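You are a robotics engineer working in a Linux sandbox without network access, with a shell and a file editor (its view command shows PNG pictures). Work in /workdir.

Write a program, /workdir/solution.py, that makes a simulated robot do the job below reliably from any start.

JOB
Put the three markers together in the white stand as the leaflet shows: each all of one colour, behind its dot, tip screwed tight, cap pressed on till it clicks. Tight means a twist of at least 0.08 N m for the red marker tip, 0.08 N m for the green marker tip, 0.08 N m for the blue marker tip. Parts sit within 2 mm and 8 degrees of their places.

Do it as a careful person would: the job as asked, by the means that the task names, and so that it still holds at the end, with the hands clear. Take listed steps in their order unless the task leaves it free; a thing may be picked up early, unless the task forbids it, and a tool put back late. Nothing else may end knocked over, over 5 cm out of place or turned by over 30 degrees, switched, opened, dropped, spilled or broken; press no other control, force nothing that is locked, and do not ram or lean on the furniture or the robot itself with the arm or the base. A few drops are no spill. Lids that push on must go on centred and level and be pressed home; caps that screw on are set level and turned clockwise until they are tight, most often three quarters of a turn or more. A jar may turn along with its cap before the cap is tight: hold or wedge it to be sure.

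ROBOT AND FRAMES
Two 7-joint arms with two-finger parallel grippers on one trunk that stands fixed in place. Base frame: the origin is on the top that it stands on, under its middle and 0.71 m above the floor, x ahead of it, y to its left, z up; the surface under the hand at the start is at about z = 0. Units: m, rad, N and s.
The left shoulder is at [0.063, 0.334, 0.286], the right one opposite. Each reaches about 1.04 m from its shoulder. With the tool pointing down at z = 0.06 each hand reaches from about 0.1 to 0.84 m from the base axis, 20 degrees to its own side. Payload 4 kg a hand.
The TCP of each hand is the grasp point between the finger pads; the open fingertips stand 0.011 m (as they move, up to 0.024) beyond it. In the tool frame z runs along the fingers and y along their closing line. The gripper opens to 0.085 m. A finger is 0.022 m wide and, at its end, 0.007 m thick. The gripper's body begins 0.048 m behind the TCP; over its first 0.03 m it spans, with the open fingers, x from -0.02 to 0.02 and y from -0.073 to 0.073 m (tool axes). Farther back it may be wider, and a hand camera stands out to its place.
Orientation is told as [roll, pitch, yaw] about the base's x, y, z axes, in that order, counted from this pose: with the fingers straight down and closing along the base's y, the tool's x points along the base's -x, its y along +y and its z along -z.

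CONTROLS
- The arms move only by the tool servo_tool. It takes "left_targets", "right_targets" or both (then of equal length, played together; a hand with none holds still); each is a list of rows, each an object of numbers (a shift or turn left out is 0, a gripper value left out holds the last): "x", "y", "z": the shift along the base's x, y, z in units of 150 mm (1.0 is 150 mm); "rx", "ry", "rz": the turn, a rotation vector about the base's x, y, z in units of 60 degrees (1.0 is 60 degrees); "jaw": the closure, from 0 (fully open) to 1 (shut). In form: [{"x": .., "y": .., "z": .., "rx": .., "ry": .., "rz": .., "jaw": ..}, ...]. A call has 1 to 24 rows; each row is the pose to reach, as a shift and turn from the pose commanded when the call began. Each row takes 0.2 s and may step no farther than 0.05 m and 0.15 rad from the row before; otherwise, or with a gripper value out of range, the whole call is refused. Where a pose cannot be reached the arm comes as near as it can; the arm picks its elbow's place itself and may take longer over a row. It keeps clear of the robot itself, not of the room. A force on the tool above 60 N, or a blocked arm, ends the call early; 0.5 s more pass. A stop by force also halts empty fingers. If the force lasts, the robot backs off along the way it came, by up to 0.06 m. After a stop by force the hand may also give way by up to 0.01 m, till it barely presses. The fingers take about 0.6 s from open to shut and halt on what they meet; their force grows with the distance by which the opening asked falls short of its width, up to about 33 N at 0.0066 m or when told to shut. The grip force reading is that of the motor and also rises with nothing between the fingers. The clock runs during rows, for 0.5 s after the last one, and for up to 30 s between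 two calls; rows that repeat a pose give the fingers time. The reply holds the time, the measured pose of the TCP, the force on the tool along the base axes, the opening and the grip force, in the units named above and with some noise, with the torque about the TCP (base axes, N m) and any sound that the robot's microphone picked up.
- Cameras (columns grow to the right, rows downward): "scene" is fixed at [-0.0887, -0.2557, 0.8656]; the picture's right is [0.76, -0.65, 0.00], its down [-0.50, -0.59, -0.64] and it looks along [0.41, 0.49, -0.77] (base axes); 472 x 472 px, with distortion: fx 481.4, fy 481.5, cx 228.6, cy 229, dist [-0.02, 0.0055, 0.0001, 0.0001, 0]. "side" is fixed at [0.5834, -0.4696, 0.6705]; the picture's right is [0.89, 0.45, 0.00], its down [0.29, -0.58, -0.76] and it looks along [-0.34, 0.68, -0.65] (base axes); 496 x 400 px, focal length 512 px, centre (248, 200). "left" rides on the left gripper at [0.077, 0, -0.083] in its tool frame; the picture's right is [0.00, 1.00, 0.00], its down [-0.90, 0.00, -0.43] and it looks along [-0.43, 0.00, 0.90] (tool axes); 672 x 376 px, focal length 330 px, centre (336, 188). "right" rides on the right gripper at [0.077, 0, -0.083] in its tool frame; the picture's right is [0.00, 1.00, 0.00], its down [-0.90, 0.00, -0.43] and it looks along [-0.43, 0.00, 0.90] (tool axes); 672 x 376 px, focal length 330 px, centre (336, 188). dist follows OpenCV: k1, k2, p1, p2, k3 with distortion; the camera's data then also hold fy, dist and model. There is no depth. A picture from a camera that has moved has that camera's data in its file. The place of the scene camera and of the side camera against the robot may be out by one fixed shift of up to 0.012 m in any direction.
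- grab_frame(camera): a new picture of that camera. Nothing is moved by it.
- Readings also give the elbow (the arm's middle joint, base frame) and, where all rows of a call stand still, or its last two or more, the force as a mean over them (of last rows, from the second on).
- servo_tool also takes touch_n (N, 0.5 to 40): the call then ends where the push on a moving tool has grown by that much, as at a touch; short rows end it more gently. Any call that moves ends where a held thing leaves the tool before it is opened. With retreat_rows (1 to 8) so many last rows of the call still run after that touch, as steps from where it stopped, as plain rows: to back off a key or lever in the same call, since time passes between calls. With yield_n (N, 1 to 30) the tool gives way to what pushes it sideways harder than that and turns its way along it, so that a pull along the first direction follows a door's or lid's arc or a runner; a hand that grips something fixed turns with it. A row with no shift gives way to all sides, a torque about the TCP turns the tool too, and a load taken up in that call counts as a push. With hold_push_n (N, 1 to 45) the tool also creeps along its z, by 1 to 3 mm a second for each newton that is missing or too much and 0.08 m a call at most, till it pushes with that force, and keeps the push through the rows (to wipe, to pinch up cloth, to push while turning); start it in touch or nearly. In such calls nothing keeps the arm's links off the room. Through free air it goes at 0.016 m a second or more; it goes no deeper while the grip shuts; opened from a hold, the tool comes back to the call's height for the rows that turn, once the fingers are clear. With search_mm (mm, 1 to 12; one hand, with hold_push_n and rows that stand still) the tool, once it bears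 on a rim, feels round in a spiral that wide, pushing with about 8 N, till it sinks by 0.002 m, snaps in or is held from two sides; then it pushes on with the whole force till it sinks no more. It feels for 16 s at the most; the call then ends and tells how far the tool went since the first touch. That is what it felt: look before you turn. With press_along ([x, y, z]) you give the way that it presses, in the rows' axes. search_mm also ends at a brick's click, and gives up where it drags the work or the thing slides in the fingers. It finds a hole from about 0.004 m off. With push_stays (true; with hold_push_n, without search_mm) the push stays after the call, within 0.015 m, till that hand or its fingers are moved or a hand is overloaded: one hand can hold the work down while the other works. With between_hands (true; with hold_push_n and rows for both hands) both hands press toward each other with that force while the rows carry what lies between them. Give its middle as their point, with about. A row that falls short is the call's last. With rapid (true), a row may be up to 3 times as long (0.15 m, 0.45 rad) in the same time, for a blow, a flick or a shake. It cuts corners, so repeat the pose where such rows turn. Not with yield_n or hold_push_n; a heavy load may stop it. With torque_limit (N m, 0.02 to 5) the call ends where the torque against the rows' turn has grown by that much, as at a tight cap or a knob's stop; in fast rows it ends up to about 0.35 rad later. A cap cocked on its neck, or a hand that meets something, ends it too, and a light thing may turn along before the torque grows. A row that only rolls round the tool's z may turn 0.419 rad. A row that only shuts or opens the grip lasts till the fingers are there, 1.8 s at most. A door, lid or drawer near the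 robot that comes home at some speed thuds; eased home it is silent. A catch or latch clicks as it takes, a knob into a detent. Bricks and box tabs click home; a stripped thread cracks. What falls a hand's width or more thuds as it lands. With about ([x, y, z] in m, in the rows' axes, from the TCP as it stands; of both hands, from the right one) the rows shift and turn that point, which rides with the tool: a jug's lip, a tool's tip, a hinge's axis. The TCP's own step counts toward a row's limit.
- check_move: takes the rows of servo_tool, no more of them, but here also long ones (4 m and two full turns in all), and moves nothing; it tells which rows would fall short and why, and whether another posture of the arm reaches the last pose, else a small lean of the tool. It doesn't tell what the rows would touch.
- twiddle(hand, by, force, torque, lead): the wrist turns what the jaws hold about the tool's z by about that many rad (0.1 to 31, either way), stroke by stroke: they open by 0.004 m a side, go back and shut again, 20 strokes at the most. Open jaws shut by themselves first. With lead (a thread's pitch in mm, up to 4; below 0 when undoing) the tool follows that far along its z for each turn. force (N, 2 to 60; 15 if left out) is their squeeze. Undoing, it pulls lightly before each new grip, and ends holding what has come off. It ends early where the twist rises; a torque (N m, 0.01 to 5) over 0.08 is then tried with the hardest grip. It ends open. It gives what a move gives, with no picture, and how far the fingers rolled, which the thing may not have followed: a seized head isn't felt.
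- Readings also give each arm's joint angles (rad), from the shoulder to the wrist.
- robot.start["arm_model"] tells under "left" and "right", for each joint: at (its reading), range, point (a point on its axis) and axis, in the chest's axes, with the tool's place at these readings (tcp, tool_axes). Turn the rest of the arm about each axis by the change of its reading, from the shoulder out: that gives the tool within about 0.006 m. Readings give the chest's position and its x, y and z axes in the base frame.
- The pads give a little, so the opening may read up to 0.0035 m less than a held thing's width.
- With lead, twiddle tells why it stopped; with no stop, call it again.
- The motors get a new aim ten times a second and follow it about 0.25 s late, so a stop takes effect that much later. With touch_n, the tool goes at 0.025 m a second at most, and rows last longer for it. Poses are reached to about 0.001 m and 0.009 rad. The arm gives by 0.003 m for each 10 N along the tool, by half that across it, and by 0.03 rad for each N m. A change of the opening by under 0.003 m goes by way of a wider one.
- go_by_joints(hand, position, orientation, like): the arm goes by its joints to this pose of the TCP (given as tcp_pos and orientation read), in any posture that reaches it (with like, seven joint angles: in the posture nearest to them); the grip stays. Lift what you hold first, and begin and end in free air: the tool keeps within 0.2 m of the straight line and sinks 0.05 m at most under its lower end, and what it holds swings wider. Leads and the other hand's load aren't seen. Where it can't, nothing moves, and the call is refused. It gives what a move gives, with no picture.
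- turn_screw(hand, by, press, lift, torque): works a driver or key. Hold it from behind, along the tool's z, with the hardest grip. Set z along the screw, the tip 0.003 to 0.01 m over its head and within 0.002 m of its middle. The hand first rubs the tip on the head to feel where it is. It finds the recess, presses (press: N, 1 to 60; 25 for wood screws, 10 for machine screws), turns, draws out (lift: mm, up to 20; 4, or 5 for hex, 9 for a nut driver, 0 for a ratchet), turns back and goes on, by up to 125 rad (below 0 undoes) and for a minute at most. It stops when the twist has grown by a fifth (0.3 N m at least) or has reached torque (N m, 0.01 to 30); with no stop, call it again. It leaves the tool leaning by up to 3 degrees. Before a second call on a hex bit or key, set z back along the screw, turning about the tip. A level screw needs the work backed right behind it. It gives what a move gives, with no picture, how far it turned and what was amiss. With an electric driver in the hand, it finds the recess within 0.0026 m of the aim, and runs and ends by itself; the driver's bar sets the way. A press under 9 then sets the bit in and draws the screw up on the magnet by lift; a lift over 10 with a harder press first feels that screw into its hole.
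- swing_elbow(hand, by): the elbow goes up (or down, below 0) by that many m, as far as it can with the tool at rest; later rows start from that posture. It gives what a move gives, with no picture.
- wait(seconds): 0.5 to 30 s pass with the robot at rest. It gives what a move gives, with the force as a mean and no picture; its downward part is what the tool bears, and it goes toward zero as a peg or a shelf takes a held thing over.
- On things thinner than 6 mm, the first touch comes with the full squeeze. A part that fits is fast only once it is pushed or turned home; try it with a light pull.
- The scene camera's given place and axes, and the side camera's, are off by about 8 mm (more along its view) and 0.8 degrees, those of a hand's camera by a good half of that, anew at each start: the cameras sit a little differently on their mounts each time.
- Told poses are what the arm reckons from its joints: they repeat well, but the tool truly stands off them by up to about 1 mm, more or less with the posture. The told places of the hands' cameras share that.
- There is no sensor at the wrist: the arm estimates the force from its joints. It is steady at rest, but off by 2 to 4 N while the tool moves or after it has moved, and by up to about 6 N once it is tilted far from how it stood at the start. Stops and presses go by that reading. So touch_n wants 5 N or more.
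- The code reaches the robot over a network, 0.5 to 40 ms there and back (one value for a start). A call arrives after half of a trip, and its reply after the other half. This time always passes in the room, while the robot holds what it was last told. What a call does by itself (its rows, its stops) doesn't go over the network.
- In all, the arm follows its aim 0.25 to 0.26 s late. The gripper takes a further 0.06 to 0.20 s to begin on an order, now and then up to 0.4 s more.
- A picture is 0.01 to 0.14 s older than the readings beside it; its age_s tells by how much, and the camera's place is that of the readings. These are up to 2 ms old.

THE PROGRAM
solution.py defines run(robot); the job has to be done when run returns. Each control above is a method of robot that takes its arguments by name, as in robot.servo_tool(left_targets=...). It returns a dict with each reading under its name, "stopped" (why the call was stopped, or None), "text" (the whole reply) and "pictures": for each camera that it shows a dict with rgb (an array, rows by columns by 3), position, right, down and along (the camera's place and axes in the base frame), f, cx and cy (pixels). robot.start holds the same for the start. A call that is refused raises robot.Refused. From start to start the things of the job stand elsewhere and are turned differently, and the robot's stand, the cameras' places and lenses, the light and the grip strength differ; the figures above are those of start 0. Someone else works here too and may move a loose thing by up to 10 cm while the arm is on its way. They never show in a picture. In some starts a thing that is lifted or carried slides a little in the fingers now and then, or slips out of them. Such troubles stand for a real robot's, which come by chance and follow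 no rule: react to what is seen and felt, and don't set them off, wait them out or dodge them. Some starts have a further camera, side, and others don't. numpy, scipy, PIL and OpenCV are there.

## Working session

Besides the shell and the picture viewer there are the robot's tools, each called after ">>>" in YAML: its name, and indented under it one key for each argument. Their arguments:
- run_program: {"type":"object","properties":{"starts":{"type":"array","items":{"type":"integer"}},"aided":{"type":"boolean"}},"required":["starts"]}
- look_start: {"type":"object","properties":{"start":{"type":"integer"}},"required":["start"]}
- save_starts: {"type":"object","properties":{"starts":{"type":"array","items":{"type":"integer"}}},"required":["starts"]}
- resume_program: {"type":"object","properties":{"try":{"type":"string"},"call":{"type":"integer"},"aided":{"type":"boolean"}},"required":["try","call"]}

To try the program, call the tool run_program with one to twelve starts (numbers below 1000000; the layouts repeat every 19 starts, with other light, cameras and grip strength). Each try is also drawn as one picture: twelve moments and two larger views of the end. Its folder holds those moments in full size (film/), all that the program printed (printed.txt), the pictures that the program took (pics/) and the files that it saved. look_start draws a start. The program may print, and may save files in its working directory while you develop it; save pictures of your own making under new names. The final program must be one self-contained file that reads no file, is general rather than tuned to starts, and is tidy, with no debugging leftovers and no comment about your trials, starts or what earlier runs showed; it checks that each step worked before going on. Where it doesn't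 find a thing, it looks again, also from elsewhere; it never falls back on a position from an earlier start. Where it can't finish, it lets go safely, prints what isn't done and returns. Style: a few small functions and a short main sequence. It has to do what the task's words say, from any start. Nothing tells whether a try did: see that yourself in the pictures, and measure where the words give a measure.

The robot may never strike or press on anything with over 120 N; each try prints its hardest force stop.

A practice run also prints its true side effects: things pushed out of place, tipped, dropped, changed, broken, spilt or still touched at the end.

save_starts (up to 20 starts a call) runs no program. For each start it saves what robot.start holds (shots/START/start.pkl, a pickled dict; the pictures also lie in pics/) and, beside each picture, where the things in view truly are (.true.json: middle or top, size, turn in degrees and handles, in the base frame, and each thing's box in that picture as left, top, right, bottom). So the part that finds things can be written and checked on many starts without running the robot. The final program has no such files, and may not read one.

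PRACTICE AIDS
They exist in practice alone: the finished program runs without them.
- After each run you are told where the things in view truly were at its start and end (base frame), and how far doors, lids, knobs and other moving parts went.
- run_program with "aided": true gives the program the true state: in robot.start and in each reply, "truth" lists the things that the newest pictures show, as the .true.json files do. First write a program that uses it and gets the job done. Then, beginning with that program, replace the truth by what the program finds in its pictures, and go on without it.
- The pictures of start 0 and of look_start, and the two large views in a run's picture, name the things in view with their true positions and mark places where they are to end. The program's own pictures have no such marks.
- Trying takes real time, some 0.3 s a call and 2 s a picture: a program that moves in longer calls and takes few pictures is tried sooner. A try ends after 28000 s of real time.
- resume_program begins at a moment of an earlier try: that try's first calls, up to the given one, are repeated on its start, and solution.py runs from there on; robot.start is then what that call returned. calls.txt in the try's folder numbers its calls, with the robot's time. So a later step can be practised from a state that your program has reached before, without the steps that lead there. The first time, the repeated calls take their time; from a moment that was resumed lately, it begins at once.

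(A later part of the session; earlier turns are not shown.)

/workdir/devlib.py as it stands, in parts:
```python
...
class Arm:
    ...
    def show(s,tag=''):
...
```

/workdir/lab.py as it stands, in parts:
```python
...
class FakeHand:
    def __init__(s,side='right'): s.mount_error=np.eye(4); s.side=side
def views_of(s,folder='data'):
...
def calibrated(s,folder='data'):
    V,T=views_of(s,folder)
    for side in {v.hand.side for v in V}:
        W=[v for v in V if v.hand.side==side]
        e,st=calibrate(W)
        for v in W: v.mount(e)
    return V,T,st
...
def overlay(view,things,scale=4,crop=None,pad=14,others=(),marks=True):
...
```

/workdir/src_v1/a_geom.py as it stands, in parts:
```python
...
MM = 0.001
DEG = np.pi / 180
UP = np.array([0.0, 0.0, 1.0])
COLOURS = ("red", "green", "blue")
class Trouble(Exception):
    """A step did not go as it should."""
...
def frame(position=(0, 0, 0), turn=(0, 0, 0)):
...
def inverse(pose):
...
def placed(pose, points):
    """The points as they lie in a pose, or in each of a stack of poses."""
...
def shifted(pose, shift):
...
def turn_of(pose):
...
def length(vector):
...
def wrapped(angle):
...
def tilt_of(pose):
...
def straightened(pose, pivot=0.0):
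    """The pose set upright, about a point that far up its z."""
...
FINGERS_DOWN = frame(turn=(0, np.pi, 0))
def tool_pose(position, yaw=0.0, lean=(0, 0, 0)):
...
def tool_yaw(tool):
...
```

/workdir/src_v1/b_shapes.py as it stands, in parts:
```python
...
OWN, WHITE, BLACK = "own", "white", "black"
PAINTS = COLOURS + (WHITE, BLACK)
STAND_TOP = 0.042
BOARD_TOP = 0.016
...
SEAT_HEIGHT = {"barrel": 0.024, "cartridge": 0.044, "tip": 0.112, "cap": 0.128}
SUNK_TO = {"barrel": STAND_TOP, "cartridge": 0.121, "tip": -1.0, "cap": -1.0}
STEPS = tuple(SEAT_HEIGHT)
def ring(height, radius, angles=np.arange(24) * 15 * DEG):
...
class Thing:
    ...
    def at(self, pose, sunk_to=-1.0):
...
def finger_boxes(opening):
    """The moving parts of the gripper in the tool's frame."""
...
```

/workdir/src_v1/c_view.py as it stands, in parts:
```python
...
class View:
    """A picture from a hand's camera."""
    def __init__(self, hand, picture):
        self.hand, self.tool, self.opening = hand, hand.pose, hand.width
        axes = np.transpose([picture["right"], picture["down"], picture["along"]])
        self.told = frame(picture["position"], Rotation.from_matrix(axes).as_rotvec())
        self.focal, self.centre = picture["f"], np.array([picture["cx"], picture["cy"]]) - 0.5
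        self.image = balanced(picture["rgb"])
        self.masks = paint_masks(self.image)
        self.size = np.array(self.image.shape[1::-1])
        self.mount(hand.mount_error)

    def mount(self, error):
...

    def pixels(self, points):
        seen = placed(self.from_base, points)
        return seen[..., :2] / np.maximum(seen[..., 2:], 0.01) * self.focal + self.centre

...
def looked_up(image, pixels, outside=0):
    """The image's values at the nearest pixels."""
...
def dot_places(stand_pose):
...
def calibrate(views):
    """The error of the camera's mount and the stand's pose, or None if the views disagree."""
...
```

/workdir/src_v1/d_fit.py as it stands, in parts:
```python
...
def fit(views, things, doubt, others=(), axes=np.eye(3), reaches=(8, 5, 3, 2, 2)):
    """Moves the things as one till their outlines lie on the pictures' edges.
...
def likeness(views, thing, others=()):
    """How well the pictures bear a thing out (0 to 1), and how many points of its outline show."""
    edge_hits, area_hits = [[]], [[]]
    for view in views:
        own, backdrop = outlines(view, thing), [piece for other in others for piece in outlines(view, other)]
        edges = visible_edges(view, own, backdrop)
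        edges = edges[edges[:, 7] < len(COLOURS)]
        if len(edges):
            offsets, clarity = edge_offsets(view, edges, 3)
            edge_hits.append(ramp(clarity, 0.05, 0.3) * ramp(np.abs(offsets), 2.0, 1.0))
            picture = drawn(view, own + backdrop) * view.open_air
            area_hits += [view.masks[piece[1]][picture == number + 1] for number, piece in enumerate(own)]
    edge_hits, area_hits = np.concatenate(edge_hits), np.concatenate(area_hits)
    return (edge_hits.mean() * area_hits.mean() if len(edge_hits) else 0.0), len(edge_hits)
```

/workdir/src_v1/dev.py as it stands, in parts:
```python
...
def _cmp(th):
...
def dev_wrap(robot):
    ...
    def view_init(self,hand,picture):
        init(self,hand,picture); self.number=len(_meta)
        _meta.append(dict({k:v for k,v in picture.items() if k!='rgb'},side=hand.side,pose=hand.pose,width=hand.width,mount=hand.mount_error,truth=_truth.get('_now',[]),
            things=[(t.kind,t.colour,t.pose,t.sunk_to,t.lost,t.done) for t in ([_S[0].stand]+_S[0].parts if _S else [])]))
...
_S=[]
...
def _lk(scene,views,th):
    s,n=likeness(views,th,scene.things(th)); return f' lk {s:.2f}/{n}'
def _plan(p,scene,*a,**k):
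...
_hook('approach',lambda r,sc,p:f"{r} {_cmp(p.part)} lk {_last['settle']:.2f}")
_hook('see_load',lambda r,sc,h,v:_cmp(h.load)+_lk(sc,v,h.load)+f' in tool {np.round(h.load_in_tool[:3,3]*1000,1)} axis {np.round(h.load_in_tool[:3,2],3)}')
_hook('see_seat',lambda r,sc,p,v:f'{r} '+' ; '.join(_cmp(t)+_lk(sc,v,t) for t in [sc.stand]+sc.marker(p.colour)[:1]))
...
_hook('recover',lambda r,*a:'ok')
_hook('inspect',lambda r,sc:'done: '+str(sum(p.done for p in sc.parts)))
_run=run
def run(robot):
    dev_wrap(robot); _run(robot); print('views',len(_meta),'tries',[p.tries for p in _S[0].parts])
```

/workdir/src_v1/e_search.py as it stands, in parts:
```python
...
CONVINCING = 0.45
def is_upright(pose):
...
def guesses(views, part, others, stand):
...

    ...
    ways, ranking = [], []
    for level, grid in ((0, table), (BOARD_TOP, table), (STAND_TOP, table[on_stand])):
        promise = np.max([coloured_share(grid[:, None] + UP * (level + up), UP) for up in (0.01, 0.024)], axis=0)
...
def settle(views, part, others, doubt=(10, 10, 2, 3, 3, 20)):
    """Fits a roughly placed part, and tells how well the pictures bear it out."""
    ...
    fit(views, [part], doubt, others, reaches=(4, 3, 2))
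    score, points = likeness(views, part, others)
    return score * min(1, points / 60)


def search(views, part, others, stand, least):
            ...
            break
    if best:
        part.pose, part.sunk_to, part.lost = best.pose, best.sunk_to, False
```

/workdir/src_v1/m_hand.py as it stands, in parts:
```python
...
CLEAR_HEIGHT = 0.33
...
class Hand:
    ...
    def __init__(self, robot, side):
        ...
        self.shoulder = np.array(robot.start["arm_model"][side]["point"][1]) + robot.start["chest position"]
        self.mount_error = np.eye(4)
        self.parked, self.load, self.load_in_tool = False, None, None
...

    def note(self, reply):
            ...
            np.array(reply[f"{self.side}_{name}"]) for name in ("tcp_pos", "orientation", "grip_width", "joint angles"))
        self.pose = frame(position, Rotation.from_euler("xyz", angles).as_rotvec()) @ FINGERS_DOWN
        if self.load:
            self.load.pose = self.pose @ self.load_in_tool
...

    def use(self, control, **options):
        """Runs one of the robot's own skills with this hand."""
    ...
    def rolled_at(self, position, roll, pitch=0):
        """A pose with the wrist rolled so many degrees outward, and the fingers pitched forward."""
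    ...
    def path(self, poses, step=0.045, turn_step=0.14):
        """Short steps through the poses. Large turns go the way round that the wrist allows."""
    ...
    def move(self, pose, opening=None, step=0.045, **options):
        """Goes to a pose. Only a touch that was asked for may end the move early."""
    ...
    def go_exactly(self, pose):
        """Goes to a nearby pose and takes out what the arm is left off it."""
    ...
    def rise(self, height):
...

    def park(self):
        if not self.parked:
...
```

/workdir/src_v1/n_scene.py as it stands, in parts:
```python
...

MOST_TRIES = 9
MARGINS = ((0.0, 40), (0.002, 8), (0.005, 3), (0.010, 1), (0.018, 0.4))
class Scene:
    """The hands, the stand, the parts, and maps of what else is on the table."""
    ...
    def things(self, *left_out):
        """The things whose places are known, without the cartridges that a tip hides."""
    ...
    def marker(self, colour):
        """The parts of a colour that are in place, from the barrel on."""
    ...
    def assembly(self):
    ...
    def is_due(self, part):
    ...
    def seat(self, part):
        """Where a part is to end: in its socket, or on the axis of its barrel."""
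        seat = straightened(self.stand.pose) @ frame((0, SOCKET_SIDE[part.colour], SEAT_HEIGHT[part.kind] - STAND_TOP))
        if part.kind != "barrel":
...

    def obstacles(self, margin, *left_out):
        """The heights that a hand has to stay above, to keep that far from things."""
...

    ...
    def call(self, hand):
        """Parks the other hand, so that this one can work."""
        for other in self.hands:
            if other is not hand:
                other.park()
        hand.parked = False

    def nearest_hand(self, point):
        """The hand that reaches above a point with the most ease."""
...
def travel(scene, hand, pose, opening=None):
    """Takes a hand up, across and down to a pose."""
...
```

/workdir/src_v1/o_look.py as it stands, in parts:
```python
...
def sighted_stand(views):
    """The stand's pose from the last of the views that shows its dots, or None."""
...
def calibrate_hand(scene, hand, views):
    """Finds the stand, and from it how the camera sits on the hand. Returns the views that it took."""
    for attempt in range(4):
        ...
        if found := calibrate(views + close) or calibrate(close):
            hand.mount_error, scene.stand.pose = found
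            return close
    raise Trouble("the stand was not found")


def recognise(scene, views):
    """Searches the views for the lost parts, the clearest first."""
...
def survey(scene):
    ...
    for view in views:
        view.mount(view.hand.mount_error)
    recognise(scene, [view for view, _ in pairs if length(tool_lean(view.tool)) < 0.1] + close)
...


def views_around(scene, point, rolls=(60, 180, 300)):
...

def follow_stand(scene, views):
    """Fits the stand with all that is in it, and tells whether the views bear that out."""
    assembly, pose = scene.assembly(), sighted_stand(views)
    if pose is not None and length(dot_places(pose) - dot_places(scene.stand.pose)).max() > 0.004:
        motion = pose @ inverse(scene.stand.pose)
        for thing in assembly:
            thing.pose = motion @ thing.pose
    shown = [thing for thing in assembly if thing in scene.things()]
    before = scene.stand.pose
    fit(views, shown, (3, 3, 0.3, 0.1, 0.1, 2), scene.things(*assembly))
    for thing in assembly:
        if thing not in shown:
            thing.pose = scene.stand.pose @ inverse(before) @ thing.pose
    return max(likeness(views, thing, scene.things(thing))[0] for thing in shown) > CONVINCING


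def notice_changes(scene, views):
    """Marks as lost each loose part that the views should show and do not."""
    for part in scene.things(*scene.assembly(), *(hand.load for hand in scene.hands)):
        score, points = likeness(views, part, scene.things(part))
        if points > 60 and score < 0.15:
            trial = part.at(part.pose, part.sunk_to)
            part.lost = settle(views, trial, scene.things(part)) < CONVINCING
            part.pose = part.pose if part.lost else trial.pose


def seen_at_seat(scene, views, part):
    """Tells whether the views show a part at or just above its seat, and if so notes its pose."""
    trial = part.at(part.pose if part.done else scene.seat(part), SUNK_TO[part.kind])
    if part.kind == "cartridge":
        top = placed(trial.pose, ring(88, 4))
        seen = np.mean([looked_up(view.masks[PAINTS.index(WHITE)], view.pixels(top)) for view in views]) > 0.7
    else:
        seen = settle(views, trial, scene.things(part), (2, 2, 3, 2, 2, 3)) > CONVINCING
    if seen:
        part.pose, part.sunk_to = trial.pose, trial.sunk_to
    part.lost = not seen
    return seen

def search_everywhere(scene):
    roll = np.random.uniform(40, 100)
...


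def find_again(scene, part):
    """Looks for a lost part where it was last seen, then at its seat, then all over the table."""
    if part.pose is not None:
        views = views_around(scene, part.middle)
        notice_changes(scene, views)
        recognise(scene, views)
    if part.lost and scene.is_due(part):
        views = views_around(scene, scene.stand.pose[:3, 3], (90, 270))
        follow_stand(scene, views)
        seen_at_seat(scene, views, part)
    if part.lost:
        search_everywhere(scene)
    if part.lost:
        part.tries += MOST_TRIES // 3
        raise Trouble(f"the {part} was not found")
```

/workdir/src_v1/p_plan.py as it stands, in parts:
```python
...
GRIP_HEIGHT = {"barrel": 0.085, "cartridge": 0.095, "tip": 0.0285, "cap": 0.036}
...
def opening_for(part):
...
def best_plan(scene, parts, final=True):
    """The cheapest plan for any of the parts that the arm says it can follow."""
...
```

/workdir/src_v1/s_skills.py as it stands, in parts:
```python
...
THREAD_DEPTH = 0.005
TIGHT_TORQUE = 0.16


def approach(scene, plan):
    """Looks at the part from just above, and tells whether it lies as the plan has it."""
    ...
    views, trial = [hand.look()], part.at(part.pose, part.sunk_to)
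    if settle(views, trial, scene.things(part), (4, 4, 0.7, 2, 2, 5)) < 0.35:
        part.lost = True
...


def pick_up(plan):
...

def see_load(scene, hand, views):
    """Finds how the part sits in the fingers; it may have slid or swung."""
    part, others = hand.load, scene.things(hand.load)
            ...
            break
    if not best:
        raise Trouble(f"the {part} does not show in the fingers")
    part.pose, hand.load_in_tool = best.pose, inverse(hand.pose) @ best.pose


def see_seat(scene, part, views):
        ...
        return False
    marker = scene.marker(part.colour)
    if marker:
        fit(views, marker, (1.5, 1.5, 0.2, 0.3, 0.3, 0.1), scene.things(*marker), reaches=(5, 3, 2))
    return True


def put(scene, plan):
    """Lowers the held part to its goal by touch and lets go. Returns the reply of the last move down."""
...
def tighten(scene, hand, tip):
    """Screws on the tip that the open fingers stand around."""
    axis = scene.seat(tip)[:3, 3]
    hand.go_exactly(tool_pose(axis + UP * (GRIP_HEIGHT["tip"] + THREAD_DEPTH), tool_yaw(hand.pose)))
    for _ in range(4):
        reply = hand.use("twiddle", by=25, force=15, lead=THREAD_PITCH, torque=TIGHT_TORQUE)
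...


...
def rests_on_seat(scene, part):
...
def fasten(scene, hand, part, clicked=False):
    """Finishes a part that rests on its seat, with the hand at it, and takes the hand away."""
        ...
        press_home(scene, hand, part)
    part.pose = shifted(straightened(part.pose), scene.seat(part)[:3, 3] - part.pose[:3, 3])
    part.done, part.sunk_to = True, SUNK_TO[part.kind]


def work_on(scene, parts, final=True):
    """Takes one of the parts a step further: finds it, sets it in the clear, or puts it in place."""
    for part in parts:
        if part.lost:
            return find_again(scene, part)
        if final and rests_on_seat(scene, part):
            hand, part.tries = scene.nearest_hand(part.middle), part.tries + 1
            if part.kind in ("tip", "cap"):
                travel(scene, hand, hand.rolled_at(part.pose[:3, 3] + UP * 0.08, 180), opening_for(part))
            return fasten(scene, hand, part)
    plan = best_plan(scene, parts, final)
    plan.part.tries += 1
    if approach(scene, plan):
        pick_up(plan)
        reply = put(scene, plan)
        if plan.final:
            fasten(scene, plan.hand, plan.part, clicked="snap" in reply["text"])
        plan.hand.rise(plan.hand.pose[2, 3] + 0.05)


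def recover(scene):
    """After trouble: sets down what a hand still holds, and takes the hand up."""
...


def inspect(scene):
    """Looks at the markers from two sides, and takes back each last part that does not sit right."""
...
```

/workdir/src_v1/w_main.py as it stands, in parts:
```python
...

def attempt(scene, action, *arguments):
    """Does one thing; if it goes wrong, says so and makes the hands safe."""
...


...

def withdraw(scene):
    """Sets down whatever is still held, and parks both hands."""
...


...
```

View /workdir/shots/9/pics/000_scene.png

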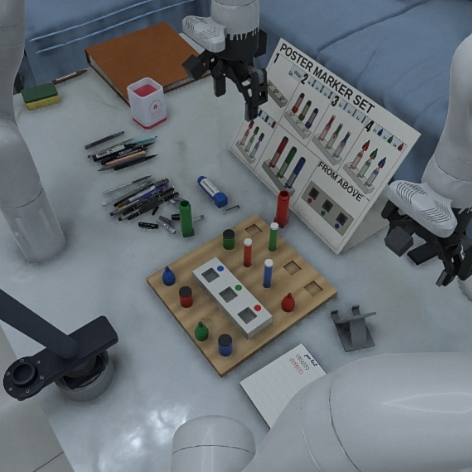

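```bash
cd /workdir; python3 - <<'E'
import re
def sub(f,a,b,n=1):
    s=open(f).read(); assert s.count(a)>=1,(f,a); open(f,'w').write(s.replace(a,b) if n==0 else s.replace(a,b,n))
sub('src/d_fit.py','''    """How well the pictures bear a thing out (0 to 1), and how many points of its outline show."""''','''    """How well the pictures bear a thing out (0 to 1), and whether enough of it shows to tell (0 to 1)."""''')
sub('src/d_fit.py','''    return (edge_hits.mean() * area_hits.mean() if len(edge_hits) else 0.0), len(edge_hits)

''','''    return (edge_hits.mean() * area_hits.mean() if len(edge_hits) else 0.0), min(1, len(edge_hits) / min(60, 12 * len(views)))''')
sub('src/e_search.py','''    score, points = likeness(views, part, others)
    return score * min(1, points / 60)''','''    return np.prod(likeness(views, part, others))''')
sub('src/e_search.py','''    for level, grid in ((0, table), (BOARD_TOP, table), (STAND_TOP, table[on_stand])):''','''    for level, grid in ((0, table[~on_stand]), (BOARD_TOP, table[~on_stand]), (STAND_TOP, table[on_stand])):''')
E
cat > tmp/r1.py <<'E'
# replay of the survey's recognition
from lab import *
class FakeRobot:
    class Refused(Exception): pass
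    def __init__(s,n): s.start=pickle.load(open(f'/workdir/shots/{n%19}/start.pkl','rb'))
NM={'barrel':'marker barrel','cartridge':'ink cartridge','tip':'marker tip','cap':'marker cap'}
def scene_at(M,k,s=0):
    sc=Scene(FakeRobot(s))
    for t,(kind,col,pose,sunk,lost,done) in zip([sc.stand]+sc.parts,M[k]['things']): t.pose,t.sunk_to,t.lost,t.done=pose,sunk,lost,done
    return sc
def load(folder,upto=None):
    M=pickle.load(open(folder+'/meta.pkl','rb')); fs=[f for f in sorted(glob.glob(folder+'/pics/*.png'),key=lambda f:int(os.path.basename(f).split('_')[0])) if not os.path.basename(f).startswith('000_')]
    fs=fs[-len(M):] if len(fs)>=len(M) else fs
    def view(k,mount=None):
        d=M[k]; h=FakeHand(d['side']); h.pose=d['pose']; h.width=d['width']; h.mount_error=d['mount'] if mount is None else mount
        d=dict(d,rgb=cv2.imread(fs[k])[...,::-1]); v=View(h,d); v.rgb=d['rgb']; v.truth={t['name']:t for t in d['truth']}; return v
    return M,view
def err(p,T):
    t=T.get(f'{p.colour} {NM[p.kind]}')
    return 'LOST' if p.lost else f"{np.round((p.middle-t['centre'])*1000,1) if t else None} tilt {tilt_of(p.pose)/DEG:.0f}"
if __name__=='__main__':
  for folder in sys.argv[1:]:
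    M,view=load(folder); mounts={d['side']:d['mount'] for d in M[28:]}
    V=[view(k,mounts.get(M[k]['side'])) for k in range(28)]; T={}
    for v in V: T.update(v.truth)
    sc=Scene(FakeRobot(0)); sc.stand.pose=M[28]['things'][0][2]
    W=[V[k] for k in (0,2,4,6,14,16,18,20,10,11,12,13,24,25,26,27)]
    t=time.time(); recognise(sc,W); print(folder,time.time()-t)
    for p in sc.parts: print('  ',p,err(p,T),'' if p.lost else np.round(likeness(W,p,sc.things(p)),2))
E
export OMP_NUM_THREADS=1 PYTHONPATH=/workdir; python3 tmp/r1.py runs/011_start9 > tmp/o1 2>&1 & python3 tmp/r1.py runs/011_start17; wait; cat tmp/o1
```

```text
Traceback (most recent call last):
  File "/workdir/tmp/r1.py", line 2, in <module>
    from lab import *
  File "/workdir/lab.py", line 5, in <module>
    for _f in sorted(glob.glob('/workdir/src/[a-w]_*.py')): exec(compile(open(_f).read(),_f,'exec'))
                                                            ~~~~^^^^^^^^^^^^^^^^^^^^^^^^^^^^^^^^^^^^
  File "/workdir/src/a_geom.py", line 9, in <module>
    import cv2
ModuleNotFoundError: No module named 'cv2'Traceback (most recent call last):
  File "/workdir/tmp/r1.py", line 2, in <module>
    from lab import *
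  File "/workdir/lab.py", line 5, in <module>
    for _f in sorted(glob.glob('/workdir/src/[a-w]_*.py')): exec(compile(open(_f).read(),_f,'exec'))
                                                            ~~~~^^^^^^^^^^^^^^^^^^^^^^^^^^^^^^^^^^^^
  File "/workdir/src/a_geom.py", line 9, in <module>
    import cv2
ModuleNotFoundError: No module named 'cv2'
```

```bash
cd /workdir; export OMP_NUM_THREADS=1; ./py tmp/r1.py runs/011_start9 > tmp/o1 2>&1 & ./py tmp/r1.py runs/011_start17; wait; cat tmp/o1
```

```text
runs/011_start17 60.34681034088135
   red barrel [-0.1 -0.3 -0.4] tilt 88 [0.6 1. ]
   green barrel [-1.1  0.6 -2.1] tilt 1 [0.71 1.  ]
   blue barrel [ 1.6  0.6 -4.4] tilt 2 [0.79 1.  ]
   red cartridge [ 0.  -0.2 -0.7] tilt 1 [0.59 1.  ]
   green cartridge [ 0.4 -0.2 -0.5] tilt 2 [0.55 1.  ]
   blue cartridge [ 0.6 -0.2 -1. ] tilt 2 [0.6 1. ]
   red tip [-0.4 -0.3 -2.7] tilt 1 [0.64 1.  ]
   green tip [ 0.5 -0.2 -0.2] tilt 2 [0.62 1.  ]
   blue tip [ 0.6 -0.5 -1. ] tilt 1 [0.64 1.  ]
   red cap [-0.3  0.2 -0.8] tilt 1 [0.74 1.  ]
   green cap [ 0.6  0.4 -2.3] tilt 2 [0.61 1.  ]
   blue cap LOST 
runs/011_start9 71.14872908592224
   red barrel [ 1.5 -0.2 -1. ] tilt 0 [0.72 1.  ]
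   green barrel [ 0.8  1.5 -2.4] tilt 2 [0.62 1.  ]
   blue barrel [-1.   1.3 -0.6] tilt 91 [0.62 1.  ]
   red cartridge [ 1.4 -0.1  0.7] tilt 0 [0.54 1.  ]
   green cartridge [ 1.6 -0.8  1.1] tilt 1 [0.57 1.  ]
   blue cartridge [ 0.7 -0.2  0.4] tilt 0 [0.52 1.  ]
   red tip [-0.4  0.8 -2. ] tilt 1 [0.66 1.  ]
   green tip [-0.6 -0.4 -1.3] tilt 2 [0.59 1.  ]
   blue tip [ 0.8 -0.7  0.2] tilt 1 [0.64 1.  ]
   red cap [-0.1  0.3 -0.4] tilt 2 [0.65 1.  ]
   green cap [0.8 0.1 0.7] tilt 1 [0.66 1.  ]
   blue cap [-0.7  0.4 -0.5] tilt 2 [0.49 1.  ]
```

```bash
cd /workdir; cat > tmp/r2.py <<'E'
exec(open('tmp/r1.py').read().split("if __name__")[0])
for folder in sys.argv[1:]:
    M,view=load(folder)
    V=[view(k,np.eye(4)) for k in range(28)]; T={}
    for v in V: T.update(v.truth)
    cal=[calibrate(V[:14]),calibrate(V[14:])]
    d=cal[1][1][:3,3]-cal[0][1][:3,3]; print(folder,'offset',d*1000,'yaw',turn_of(cal[1][1]@inverse(cal[0][1]))/DEG)
    for v in V[:14]: v.told=shifted(v.told,d); v.tool=shifted(v.tool,d); v.mount(cal[0][0])
    for v in V[14:]: v.mount(cal[1][0])
    sc=Scene(FakeRobot(0)); sc.stand.pose=cal[1][1]
    W=[V[k] for k in (0,2,4,6,14,16,18,20,10,11,12,13,24,25,26,27)]
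    t=time.time(); recognise(sc,W); print(time.time()-t)
    for p in sc.parts: print('  ',p,err(p,T),'' if p.lost else (round(likeness(W,p,sc.things(p))[0],2),[round(likeness([v],p,sc.things(p))[0]*9) for v in W]))
E
export OMP_NUM_THREADS=1; ./py tmp/r2.py runs/011_start9 > tmp/o1 2>&1 & ./py tmp/r2.py runs/011_start17; wait; cat tmp/o1
```

```text
runs/011_start17 offset [ 1.876 -1.251  1.286] yaw [ 0.     0.    -0.059]
19.907088041305542
   red barrel [ 1.2 -1.1  0. ] tilt 90 (np.float64(0.83), [0, 8, 8, 0, 0, 8, 8, 0, 8, 8, 6, 6, 8, 8, 7, 6])
   green barrel [ 0.8 -0.7 -0.7] tilt 0 (np.float64(0.87), [0, 8, 8, 7, 5, 7, 7, 6, 8, 8, 0, 8, 8, 0, 8, 0])
   blue barrel [ 1.2 -0.8 -1.1] tilt 0 (np.float64(0.8), [7, 5, 7, 8, 8, 7, 7, 8, 6, 9, 0, 0, 6, 0, 0, 0])
   red cartridge [ 1.1 -0.9  0.5] tilt 0 (np.float64(0.91), [0, 8, 9, 7, 0, 9, 8, 8, 9, 8, 7, 0, 9, 5, 7, 8])
   green cartridge [ 1.1 -1.   0.4] tilt 1 (np.float64(0.88), [6, 8, 8, 7, 0, 8, 8, 8, 8, 0, 7, 0, 8, 7, 0, 0])
   blue cartridge [ 1.1 -1.   0.3] tilt 0 (np.float64(0.74), [0, 7, 7, 0, 0, 7, 7, 7, 8, 8, 6, 4, 8, 6, 5, 0])
   red tip [ 0.8 -1.  -0.6] tilt 1 (np.float64(0.82), [0, 8, 8, 7, 0, 8, 8, 8, 7, 7, 0, 7, 7, 7, 8, 4])
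   green tip [ 0.9 -0.8 -0.6] tilt 1 (np.float64(0.74), [0, 7, 7, 0, 0, 8, 7, 0, 5, 5, 8, 7, 2, 7, 7, 7])
   blue tip [ 1.1 -0.9 -0.5] tilt 0 (np.float64(0.79), [0, 7, 7, 0, 0, 0, 7, 0, 6, 0, 8, 7, 8, 6, 6, 8])
   red cap [ 1.2 -0.8  0.5] tilt 0 (np.float64(0.86), [0, 7, 7, 0, 0, 8, 7, 0, 8, 8, 8, 8, 8, 6, 8, 8])
   green cap [ 1.  -1.2  0. ] tilt 1 (np.float64(0.82), [6, 8, 8, 7, 0, 0, 3, 8, 8, 7, 6, 6, 8, 7, 0, 7])
   blue cap [ 1.  -0.9  0.4] tilt 0 (np.float64(0.62), [0, 7, 5, 0, 0, 8, 8, 0, 6, 2, 5, 7, 2, 5, 7, 5])
runs/011_start9 offset [ 1.971 -1.598  1.124] yaw [ 0.     0.    -0.025]
23.89717197418213
   red barrel [ 1.2 -0.6 -0.5] tilt 0 (np.float64(0.91), [7, 0, 8, 8, 8, 8, 9, 8, 9, 0, 0, 0, 9, 9, 0, 0])
   green barrel [ 1.1 -0.5  0.2] tilt 0 (np.float64(0.87), [7, 8, 8, 6, 0, 0, 7, 8, 8, 0, 8, 0, 8, 7, 0, 8])
   blue barrel [ 0.8 -0.4  1.4] tilt 90 (np.float64(0.89), [8, 8, 8, 8, 0, 0, 8, 8, 9, 0, 8, 0, 7, 9, 0, 0])
   red cartridge [ 1.4 -0.3  0.7] tilt 0 (np.float64(0.93), [6, 9, 8, 8, 0, 9, 8, 8, 9, 9, 8, 7, 8, 8, 3, 8])
   green cartridge [ 1.5 -1.   0.8] tilt 0 (np.float64(0.91), [8, 8, 8, 8, 8, 7, 8, 8, 8, 6, 8, 0, 8, 8, 0, 0])
   blue cartridge [ 0.8 -0.3  0.5] tilt 0 (np.float64(0.71), [0, 7, 7, 6, 8, 8, 7, 6, 8, 6, 8, 1, 8, 6, 5, 3])
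   red tip [ 0.9 -0.3 -0.1] tilt 0 (np.float64(0.86), [0, 8, 8, 8, 8, 8, 8, 7, 8, 7, 0, 7, 8, 7, 8, 0])
   green tip [ 0.7 -1.   0.3] tilt 0 (np.float64(0.82), [0, 8, 7, 0, 0, 8, 7, 0, 7, 6, 8, 8, 8, 6, 8, 8])
   blue tip [ 1.2 -1.   0.1] tilt 1 (np.float64(0.79), [0, 7, 7, 0, 0, 8, 7, 0, 7, 0, 7, 8, 7, 6, 7, 7])
   red cap [ 1.5 -1.1  0.7] tilt 1 (np.float64(0.77), [0, 8, 7, 0, 0, 8, 7, 0, 5, 6, 8, 8, 6, 4, 7, 7])
   green cap [ 1.1 -0.3  1. ] tilt 0 (np.float64(0.87), [7, 8, 8, 7, 0, 8, 8, 8, 8, 7, 8, 0, 8, 7, 0, 8])
   blue cap [ 0.9 -0.8  0.7] tilt 0 (np.float64(0.67), [0, 8, 7, 0, 0, 8, 6, 0, 5, 2, 6, 7, 4, 6, 7, 7])
```

```bash
cd /workdir; cat > tmp/ed.py <<'E'
def sub(f,a,b):
    f='/workdir/src/'+f; s=open(f).read(); assert s.count(a)==1,(f,s.count(a),a); open(f,'w').write(s.replace(a,b))
def between(f,a,b,new):
    """replace from the start of a up to (not including) b; b=None: to the end"""
    f='/workdir/src/'+f; s=open(f).read(); i=s.index(a); j=s.index(b,i+1) if b else len(s); open(f,'w').write(s[:i]+new+s[j:])
E
cat > tmp/e1.py <<'E'
from tmp.ed import *
sub('c_view.py','self.hand, self.tool, self.opening = hand, hand.pose, hand.width','self.hand, self.tool, self.opening = hand, shifted(hand.pose, -hand.offset), hand.width')
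between('c_view.py','        self.mount(hand.mount_error)','    def pixels','''        self.mount()

    def mount(self):
        """Places the picture by its hand's present calibration."""
        self.pose = shifted(self.told @ self.hand.mount_error, self.hand.offset)
        self.eye, self.from_base = self.pose[:3, 3], inverse(self.pose)
        self.open_air = np.ones(self.image.shape[:2], np.uint8)
        for corners in finger_boxes(self.opening):
            pixels = self.pixels(placed(self.tool, corners) + self.hand.offset)
            cv2.fillConvexPoly(self.open_air, cv2.convexHull(pixels.astype(np.int32)), 0)

''')
sub('m_hand.py','self.mount_error = np.eye(4)','self.mount_error, self.offset = np.eye(4), np.zeros(3)')
sub('m_hand.py','''frame(position, Rotation.from_euler("xyz", angles).as_rotvec()) @ FINGERS_DOWN
''','''frame(position + self.offset, Rotation.from_euler("xyz", angles).as_rotvec()) @ FINGERS_DOWN
        self.time = reply["time_s"]
''')
between('m_hand.py','    def park(self):',None,'''    def is_wound_up(self):
        return abs(self.joints[0]) > 2.3 or abs(self.joints[2]) > 1.5

    def park(self):
        """Goes out to its own side, and into an easy posture."""
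        if self.parked:
            return
        self.rise(CLEAR_HEIGHT)
        spot = self.shoulder * (1, 1, 0) + (0.27, 0.2 * self.outward, CLEAR_HEIGHT + 0.02)
        bearing, wrist = self.bearing(tool_pose(spot)), np.clip(self.joints[6], -2, 2)
        yaw = wrapped(bearing + np.pi - self.outward * wrist)
        try:
            self.use("go_by_joints", position=spot.tolist(), orientation=[0, 0, yaw],
                     like=[-self.outward * bearing, 0.1, 0, 1.7, 0, 1.4, wrist])
        except self.robot.Refused:
            self.move(tool_pose(spot, yaw))
        self.parked = True
''')
sub('n_scene.py','MOST_TRIES = 9','MOST_TRIES = 15')
sub('n_scene.py','seat = straightened(self.stand.pose) @ frame','seat = self.stand.pose @ frame')
sub('n_scene.py','''    def obstacles(self''','''    def move_stand(self, pose):
        """Notes the stand's pose, with each finished part squarely on its seat."""
        turns = {part: turn_of(inverse(self.stand.pose) @ part.pose)[2] for part in self.parts if part.done}
        self.stand.pose = pose
        for part, turn in turns.items():
            part.pose = self.seat(part) @ frame(turn=UP * round(turn / (np.pi / 2)) * np.pi / 2)

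    def obstacles(self''')
sub('n_scene.py','''        """Parks the other hand, so that this one can work."""
        for other in self.hands:
            if other is not hand:
                other.park()
''','''        """Parks the other hand, so that this one can work."""
        for other in self.hands:
            if other is not hand or (hand.is_wound_up() and not hand.load):
                other.park()
''')
sub('o_look.py','''            hand.mount_error, scene.stand.pose = found
''','''            hand.mount_error, pose = found
            if scene.stand.pose is None or length(pose[:2, 3] - scene.stand.pose[:2, 3]) > 0.007:
                scene.stand.pose = shifted(pose, UP * (STAND_TOP - pose[2, 3]))
            hand.offset = scene.stand.pose[:3, 3] - pose[:3, 3]
''')
sub('o_look.py','''"""Finds the stand, and from it how the camera sits on the hand. Returns the views that it took."""''','''"""Finds the stand, and from it the errors of this arm and its camera. Returns the views that it took."""''')
sub('o_look.py','view.mount(view.hand.mount_error)','view.mount()')
between('o_look.py','def follow_stand','def search_everywhere','''def follow_stand(scene, views):
    """Fits the stand with all that is in it, and tells whether the views bear that out."""
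    pose = sighted_stand(views)
    moved = pose is not None and length(dot_places(pose) - dot_places(scene.stand.pose)).max() > 0.004
    scene.move_stand(pose if moved else scene.stand.pose)
    shown = [thing for thing in scene.assembly() if thing in scene.things()]
    fit(views, shown, (3, 3, 0, 0, 0, 2), scene.things(*shown))
    scene.move_stand(scene.stand.pose)
    return max(np.prod(likeness(views, thing, scene.things(thing))) for thing in shown) > CONVINCING


def notice_changes(scene, views):
    """Marks as lost each loose part that the views should show and do not."""
    for part in scene.things(*scene.assembly(), *(hand.load for hand in scene.hands)):
        score, shown = likeness(views, part, scene.things(part))
        if shown == 1 and score < 0.15:
            trial = part.at(part.pose, part.sunk_to)
            part.lost = settle(views, trial, scene.things(part)) < CONVINCING
            part.pose = part.pose if part.lost else trial.pose


def seen_at_seat(scene, views, part):
    """Tells whether the views show a part at or just above its seat, and if so notes its pose."""
    trial, others = part.at(part.pose if part.done else scene.seat(part), SUNK_TO[part.kind]), scene.things(part)
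    if part.kind == "cartridge":
        top = placed(trial.pose, ring(88, 4))
        seen = np.mean([looked_up(view.masks[PAINTS.index(WHITE)] * view.open_air, view.pixels(top)) for view in views]) > 0.6
    else:
        fit(views, [trial], (1, 1, 3, 0.3, 0.3, 0), others)
        seen = np.prod(likeness(views, trial, others)) > CONVINCING
    if seen:
        part.pose, part.sunk_to = trial.pose, trial.sunk_to
    part.lost = not seen
    return seen


''')
between('o_look.py','def find_again',None,'''def find_again(scene, part):
    """Looks for a lost part where it was last seen, then at the stand, then all over the table."""
    part.tries += 1
    for thing in (part, scene.stand):
        if part.lost and thing.pose is not None:
            views = views_around(scene, thing.middle)
            if follow_stand(scene, views) and scene.is_due(part):
                seen_at_seat(scene, views, part)
            notice_changes(scene, views)
            recognise(scene, views)
    if part.lost:
        search_everywhere(scene)
    if part.lost:
        part.tries += MOST_TRIES // 3
        raise Trouble(f"the {part} was not found")
''')
sub('s_skills.py','(4, 4, 0.7, 2, 2, 5)) < 0.35:','(4, 4, 0.7, 2, 2, 5)) < CONVINCING:')
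sub('s_skills.py','''    """Finds how the part sits in the fingers; it may have slid or swung."""''','''    """Finds how the part sits in the fingers, where it may have slid or swung. Tells whether it shows."""''')
sub('s_skills.py','''    if not best:
        raise Trouble(f"the {part} does not show in the fingers")
    part.pose, hand.load_in_tool = best.pose, inverse(hand.pose) @ best.pose
''','''    if best:
        part.pose, hand.load_in_tool = best.pose, inverse(hand.pose) @ best.pose
    return best is not None
''')
sub('s_skills.py','''        see_load(scene, hand, views)
''','''        if not see_load(scene, hand, views) and plan.final:
            raise Trouble(f"the {part} does not show in the fingers")
''')
sub('s_skills.py','''    marker = scene.marker(part.colour)
    if marker:
''','''    if marker := [thing for thing in scene.marker(part.colour) if thing in scene.things()]:
''')
sub('s_skills.py','''    axis = scene.seat(tip)[:3, 3]
    hand.go_exactly(tool_pose(axis + UP * (GRIP_HEIGHT["tip"] + THREAD_DEPTH), tool_yaw(hand.pose)))
''','''    spot = scene.seat(tip)[:3, 3] + UP * (GRIP_HEIGHT["tip"] + THREAD_DEPTH)
    hand.go_exactly(tool_pose(spot, hand.bearing(tool_pose(spot)) + STROKE_START))
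''')
sub('s_skills.py','TIGHT_TORQUE = 0.16\n','TIGHT_TORQUE = 0.16\nSTROKE_START = 255 * DEG\n')
between('s_skills.py','    part.pose = shifted(straightened(part.pose), scene.seat','def recover','''    part.done, part.sunk_to = True, SUNK_TO[part.kind]
    scene.move_stand(scene.stand.pose)
    hand.rise(hand.pose[2, 3] + 0.05)


def move_part(scene, parts, final):
    """Puts one of the parts in its place if that is asked for and can be done, else sets it in the clear."""
    for part in parts:
        if final and rests_on_seat(scene, part):
            hand, part.tries = scene.nearest_hand(part.middle), part.tries + 1
            travel(scene, hand, hand.rolled_at((*part.pose[:2, 3], 0.21), 180), opening_for(part))
            return fasten(scene, hand, part)
    plan = best_plan(scene, parts, final)
    plan.part.tries += 1
    if approach(scene, plan):
        pick_up(plan)
        reply = put(scene, plan)
        if plan.final:
            fasten(scene, plan.hand, plan.part, clicked="snap" in reply["text"])
        else:
            plan.hand.rise(plan.hand.pose[2, 3] + 0.05)


''')
between('s_skills.py','def inspect',None,'''def inspect(scene, kind):
    """Looks at the markers from two sides, and takes back each new part that is missing or stands too high."""
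    views = views_around(scene, scene.stand.middle, (90, 270))
    follow_stand(scene, views)
    for colour in COLOURS:
        for part in scene.marker(colour)[-1:]:
            if part.kind == kind:
                part.done = seen_at_seat(scene, views, part) and part.pose[2, 3] < SEAT_HEIGHT[kind] + 0.003
    notice_changes(scene, views)
''')
between('w_main.py','def attempt','def withdraw','''MOST_ATTEMPTS = 70
MOST_SECONDS = 2000


def attempt(scene, action, *arguments):
    """Does one thing and tells whether it went through; if not, says why and makes the hands safe."""
    for number, step in enumerate((lambda: action(scene, *arguments), *[lambda: recover(scene)] * 3)):
        try:
            step()
            return number == 0
        except (Trouble, scene.hands[0].robot.Refused) as trouble:
            print(trouble)
    raise Trouble("the hands could not get clear")


def due_parts(scene):
    """The parts that the leaflet's earliest open step still needs."""
    due = [part for part in scene.parts if scene.is_due(part)]
    return [part for part in due if part.kind == due[0].kind]


def assemble(scene):
    """Finds what is lost and stands up what lies, then takes the leaflet's steps in their order."""
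    if not any(attempt(scene, survey) for _ in range(3)):
        raise Trouble("the table could not be surveyed")
    for _ in range(MOST_ATTEMPTS):
        loose = [part for part in scene.parts if not part.done and part.tries < MOST_TRIES]
        due = due_parts(scene)
        if not due or max(hand.time for hand in scene.hands) > MOST_SECONDS:
            return
        if lost := [part for part in loose if part.lost]:
            attempt(scene, find_again, lost[0])
        elif fallen := [part for part in loose if not is_upright(part.pose)]:
            attempt(scene, move_part, fallen, False)
        elif attempt(scene, move_part, due, True) and all(part.done for part in due):
            attempt(scene, inspect, due[0].kind)


''')
sub('dev.py',"s,n=likeness(views,th,scene.things(th)); return f' lk {s:.2f}/{n}'","s,n=likeness(views,th,scene.things(th)); return f' lk {s:.2f}/{n:.1f}'")
sub('dev.py',"lambda r,sc:'done: '","lambda r,sc,k:'done: '")
sub('dev.py',"mount=hand.mount_error,","mount=hand.mount_error,offset=hand.offset,time=hand.time,")
sub('dev.py',"lambda r,sc,h,v:_cmp(h.load)","lambda r,sc,h,v:f'{r} '+_cmp(h.load)")
sub('dev.py',"print('views',len(_meta),","print('time',max(h.time for h in _S[0].hands),'views',len(_meta),")
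E
./py tmp/e1.py && sed -i 's/s.mount_error=np.eye(4); s.side=side/s.mount_error=np.eye(4); s.side=side; s.offset=np.zeros(3)/; s/for v in W: v.mount(e)/W[0].hand.mount_error=e; [v.mount() for v in W]/' lab.py && sed -i "s/h.mount_error=d\['mount'\] if mount is None else mount/h.mount_error=d['mount'] if mount is None else mount; h.offset=d.get('offset',np.zeros(3))/" tmp/r1.py && sh build.sh
cat > tmp/r3.py <<'E'
# replay approach and inspect checks
exec(open('tmp/r1.py').read().split("if __name__")[0])
import re
for folder in sys.argv[1:]:
    M,view=load(folder); L=open(folder+'/log.txt').read().split('\n')[:1500]; k=None; ks=[]; seen=set(); out=[]
    for l in L:
        if m:=re.match(r'      \. view (\d+)',l): k=int(m[1]); ks.append(k)
        elif m:=re.match(r'  approach \S+ (\w+) (\w+) (\w+):',l):
            sc=scene_at(M,k); p=next(p for p in sc.parts if (p.colour,p.kind)==(m[2],m[3])); v=view(k)
            t=p.at(p.pose,p.sunk_to); s=settle([v],t,sc.things(p),(4,4,0.7,2,2,5)); out.append(f'{m[2][0]}{m[3][:3]} {s:.2f}')
        elif l.startswith('  inspect'):
            sc=scene_at(M,ks[-1]); V=[view(j) for j in ks[-2:]]; T={**V[0].truth,**V[1].truth}
            sc.stand.pose=straightened(sc.stand.pose); sc.stand.pose[2,3]=STAND_TOP
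            ok=follow_stand(sc,V); r=[]
            for c in COLOURS:
                for p in sc.marker(c)[-1:]:
                    a=seen_at_seat(sc,V,p); r.append(f'{c[0]}{p.kind[:3]} {a} dz {(p.pose[2,3]-SEAT_HEIGHT[p.kind])*1000:.1f} lk {np.round(likeness(V,p,sc.things(p)),2)}')
            print(ok,' | '.join(r))
            if len(seen)>4: break
            seen.add(k)
    print(folder,' '.join(out))
E
export OMP_NUM_THREADS=1; ./py tmp/r3.py runs/011_start9 > tmp/o1 2>&1 & ./py tmp/r3.py runs/011_start17 runs/011_start0; wait; cat tmp/o1
```

```text
1503 solution.py
True rbar True dz -1.9 lk [0.86 1.  ] | gbar True dz -1.4 lk [0.67 1.  ] | bbar True dz -1.5 lk [0.68 1.  ]
True rbar True dz -2.5 lk [0.87 1.  ] | gbar True dz -1.9 lk [0.7 1. ] | bbar True dz -2.0 lk [0.69 1.  ]
True rcar True dz 0.0 lk [0. 0.] | gcar True dz 0.0 lk [0. 0.] | bcar True dz 0.0 lk [0. 0.]
True rtip True dz -3.4 lk [0.83 1.  ] | gtip True dz -1.7 lk [0.73 1.  ] | btip True dz -1.1 lk [0.77 1.  ]
True rtip True dz -3.2 lk [0.85 1.  ] | gtip True dz -2.6 lk [0.71 1.  ] | btip True dz -0.9 lk [0.78 1.  ]
True rtip True dz -3.4 lk [0.86 1.  ] | gtip True dz -2.9 lk [0.72 1.  ] | btip True dz -0.6 lk [0.8 1. ]
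runs/011_start17 rbar 0.98 bbar 0.91 rbar 0.94 gbar 0.91 bcar 0.79 rcar 0.81 bcar 0.75 bcar 0.57 bcar 0.74 bcar 0.59 gcar 0.79 bcar 0.51 bcar 0.66 btip 0.78 gtip 0.74 rtip 0.77
True rbar True dz -1.7 lk [0.91 1.  ] | gbar True dz -1.5 lk [0.74 1.  ] | bbar True dz -1.1 lk [0.71 1.  ]
True rcar True dz 0.0 lk [0. 0.] | gcar True dz 0.0 lk [0. 0.] | bcar True dz 0.0 lk [0. 0.]
True rtip True dz -1.8 lk [0.88 1.  ] | gtip True dz -0.3 lk [0.72 1.  ] | btip True dz -0.9 lk [0.83 1.  ]
True rcap True dz -0.2 lk [0.94 1.  ] | gcap True dz -0.2 lk [0.86 1.  ] | bcap True dz -0.1 lk [0.85 1.  ]
True rcap True dz 0.1 lk [0.94 1.  ] | bcap True dz 0.1 lk [0.92 1.  ]
runs/011_start0 bbar 0.80 gbar 0.78 rbar 0.85 bcar 0.77 bcar 0.79 bcar 0.78 bcar 0.76 bcar 0.75 rcar 0.78 bcar 0.81 bcar 0.71 rcar 0.88 bcar 0.47 bcar 0.58 rcar 0.89 rcar 0.82 gcar 0.91 gcar 0.83 rtip 0.82 gtip 0.85 btip 0.83 bcap 0.77 gcap 0.81 rcap 0.88
True rbar True dz -1.8 lk [0.86 1.  ] | gbar True dz -1.4 lk [0.71 1.  ] | bbar True dz -1.7 lk [0.86 1.  ]
True rcar True dz 0.0 lk [0. 0.] | gcar True dz 0.0 lk [0. 0.] | bbar True dz -1.7 lk [0.85 1.  ]
True rtip True dz -1.2 lk [0.85 1.  ] | gtip True dz -2.3 lk [0.79 1.  ] | bbar True dz -1.4 lk [0.83 1.  ]
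True rtip True dz -0.7 lk [0.78 1.  ] | gtip True dz -1.2 lk [0.82 1.  ] | bbar True dz -1.3 lk [0.85 1.  ]
True rcar False dz 0.0 lk [0. 0.] | gtip True dz -1.8 lk [0.8 1. ] | bbar True dz -1.4 lk [0.83 1.  ]
True rbar True dz -0.8 lk [0.77 0.88] | gcar False dz 0.0 lk [0. 0.] | bbar True dz -0.1 lk [0.8 1. ]
runs/011_start9 bbar 0.87 rbar 0.88 bbar 0.92 gbar 0.87 gbar 0.87 bbar 0.96 bbar 0.83 bcar 0.75 bcar 0.83 bcar 0.58 gcar 0.81 rcar 0.79 bcar 0.73 bcar 0.75 bcar 0.58 bcar 0.83 bcar 0.69 bcar 0.88 gtip 0.79 rtip 0.90
```

```bash
cd /workdir; cat > tmp/r4.py <<'E'
exec(open('tmp/r1.py').read().split("if __name__")[0])
import re
rng=np.random.default_rng(0); R=[]; ims=[]
for folder in sys.argv[1:]:
    M,view=load(folder); L=open(folder+'/log.txt').read().split('\n')[:800]
    for l in L:
        if m:=re.match(r'      \. view (\d+)',l): k=int(m[1])
        elif m:=re.match(r'  approach \S+ (\w+) (\w+) (\w+):',l):
            sc=scene_at(M,k); p=next(p for p in sc.parts if (p.colour,p.kind)==(m[2],m[3])); v=view(k)
            t=p.at(p.pose,p.sunk_to); s0=settle([v],t,sc.things(p),(4,4,0.7,2,2,5))
            if s0<0.62: ims.append(overlay(v,[t],6,(300,300),others=sc.things(p))); ims.append(overlay(v,[t],6,(300,300),marks=False))
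            for d in (4,7,10,14,20):
                a=rng.uniform(0,7); u=p.at(shifted(p.pose,np.array([np.cos(a),np.sin(a),0])*d*MM),p.sunk_to)
                s=settle([v],u,sc.things(p),(4,4,0.7,2,2,5)); top=UP*p.size*0.8
                R.append((STEPS.index(p.kind),d,s,length((placed(u.pose,top)-placed(t.pose,top))[:2])*1000,(u.middle-t.middle)[2]*1000,tilt_of(u.pose)/DEG))
R=np.array(R); bad=R[R[:,3]>2]; print(len(R),len(bad)); print(bad[np.argsort(-bad[:,2])][:14]); good=R[R[:,3]<=2]; print(good[np.argsort(-abs(good[:,4]))][:8])
cv2.imwrite('tmp/a.png',np.vstack([np.hstack(ims[:4]),np.hstack(ims[4:8])]))
E
./py tmp/r4.py runs/011_start17 runs/011_start0 runs/011_start9
```

```text
320 115
[[ 1.    14.     0.727  3.478  0.229  0.874]
 [ 0.    10.     0.573 11.361 -0.127  1.466]
 [ 1.    14.     0.563  3.613  0.1    0.53 ]
 [ 1.    14.     0.411  5.332 -0.13   1.878]
 [ 0.    10.     0.403  7.719  1.862 90.152]
 [ 1.    14.     0.399  8.417  0.357  1.412]
 [ 1.    14.     0.396  8.071  0.313  7.314]
 [ 0.     7.     0.319  2.874  0.392  4.558]
 [ 1.    10.     0.285  9.476  0.239  1.652]
 [ 1.    10.     0.219  9.707 -0.248  0.454]
 [ 0.    14.     0.182 11.357 -0.989  0.175]
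 [ 3.    20.     0.129 13.603  0.028  0.891]
 [ 0.    20.     0.126 18.435 -0.766  4.165]
 [ 1.    14.     0.123 11.839  0.138  0.827]]
[[ 3.    14.     0.772  0.263 -0.571  1.705]
 [ 0.    10.     0.752  0.166 -0.391  0.974]
 [ 0.    14.     0.94   0.176  0.337  0.133]
 [ 1.    10.     0.625  0.926  0.321  0.563]
 [ 2.    20.     0.812  1.989  0.319  2.482]
 [ 3.    14.     0.94   0.425 -0.305  1.016]
 [ 1.    14.     0.804  0.344 -0.248  1.95 ]
 [ 3.    14.     0.806  0.137 -0.238  1.016]]
```

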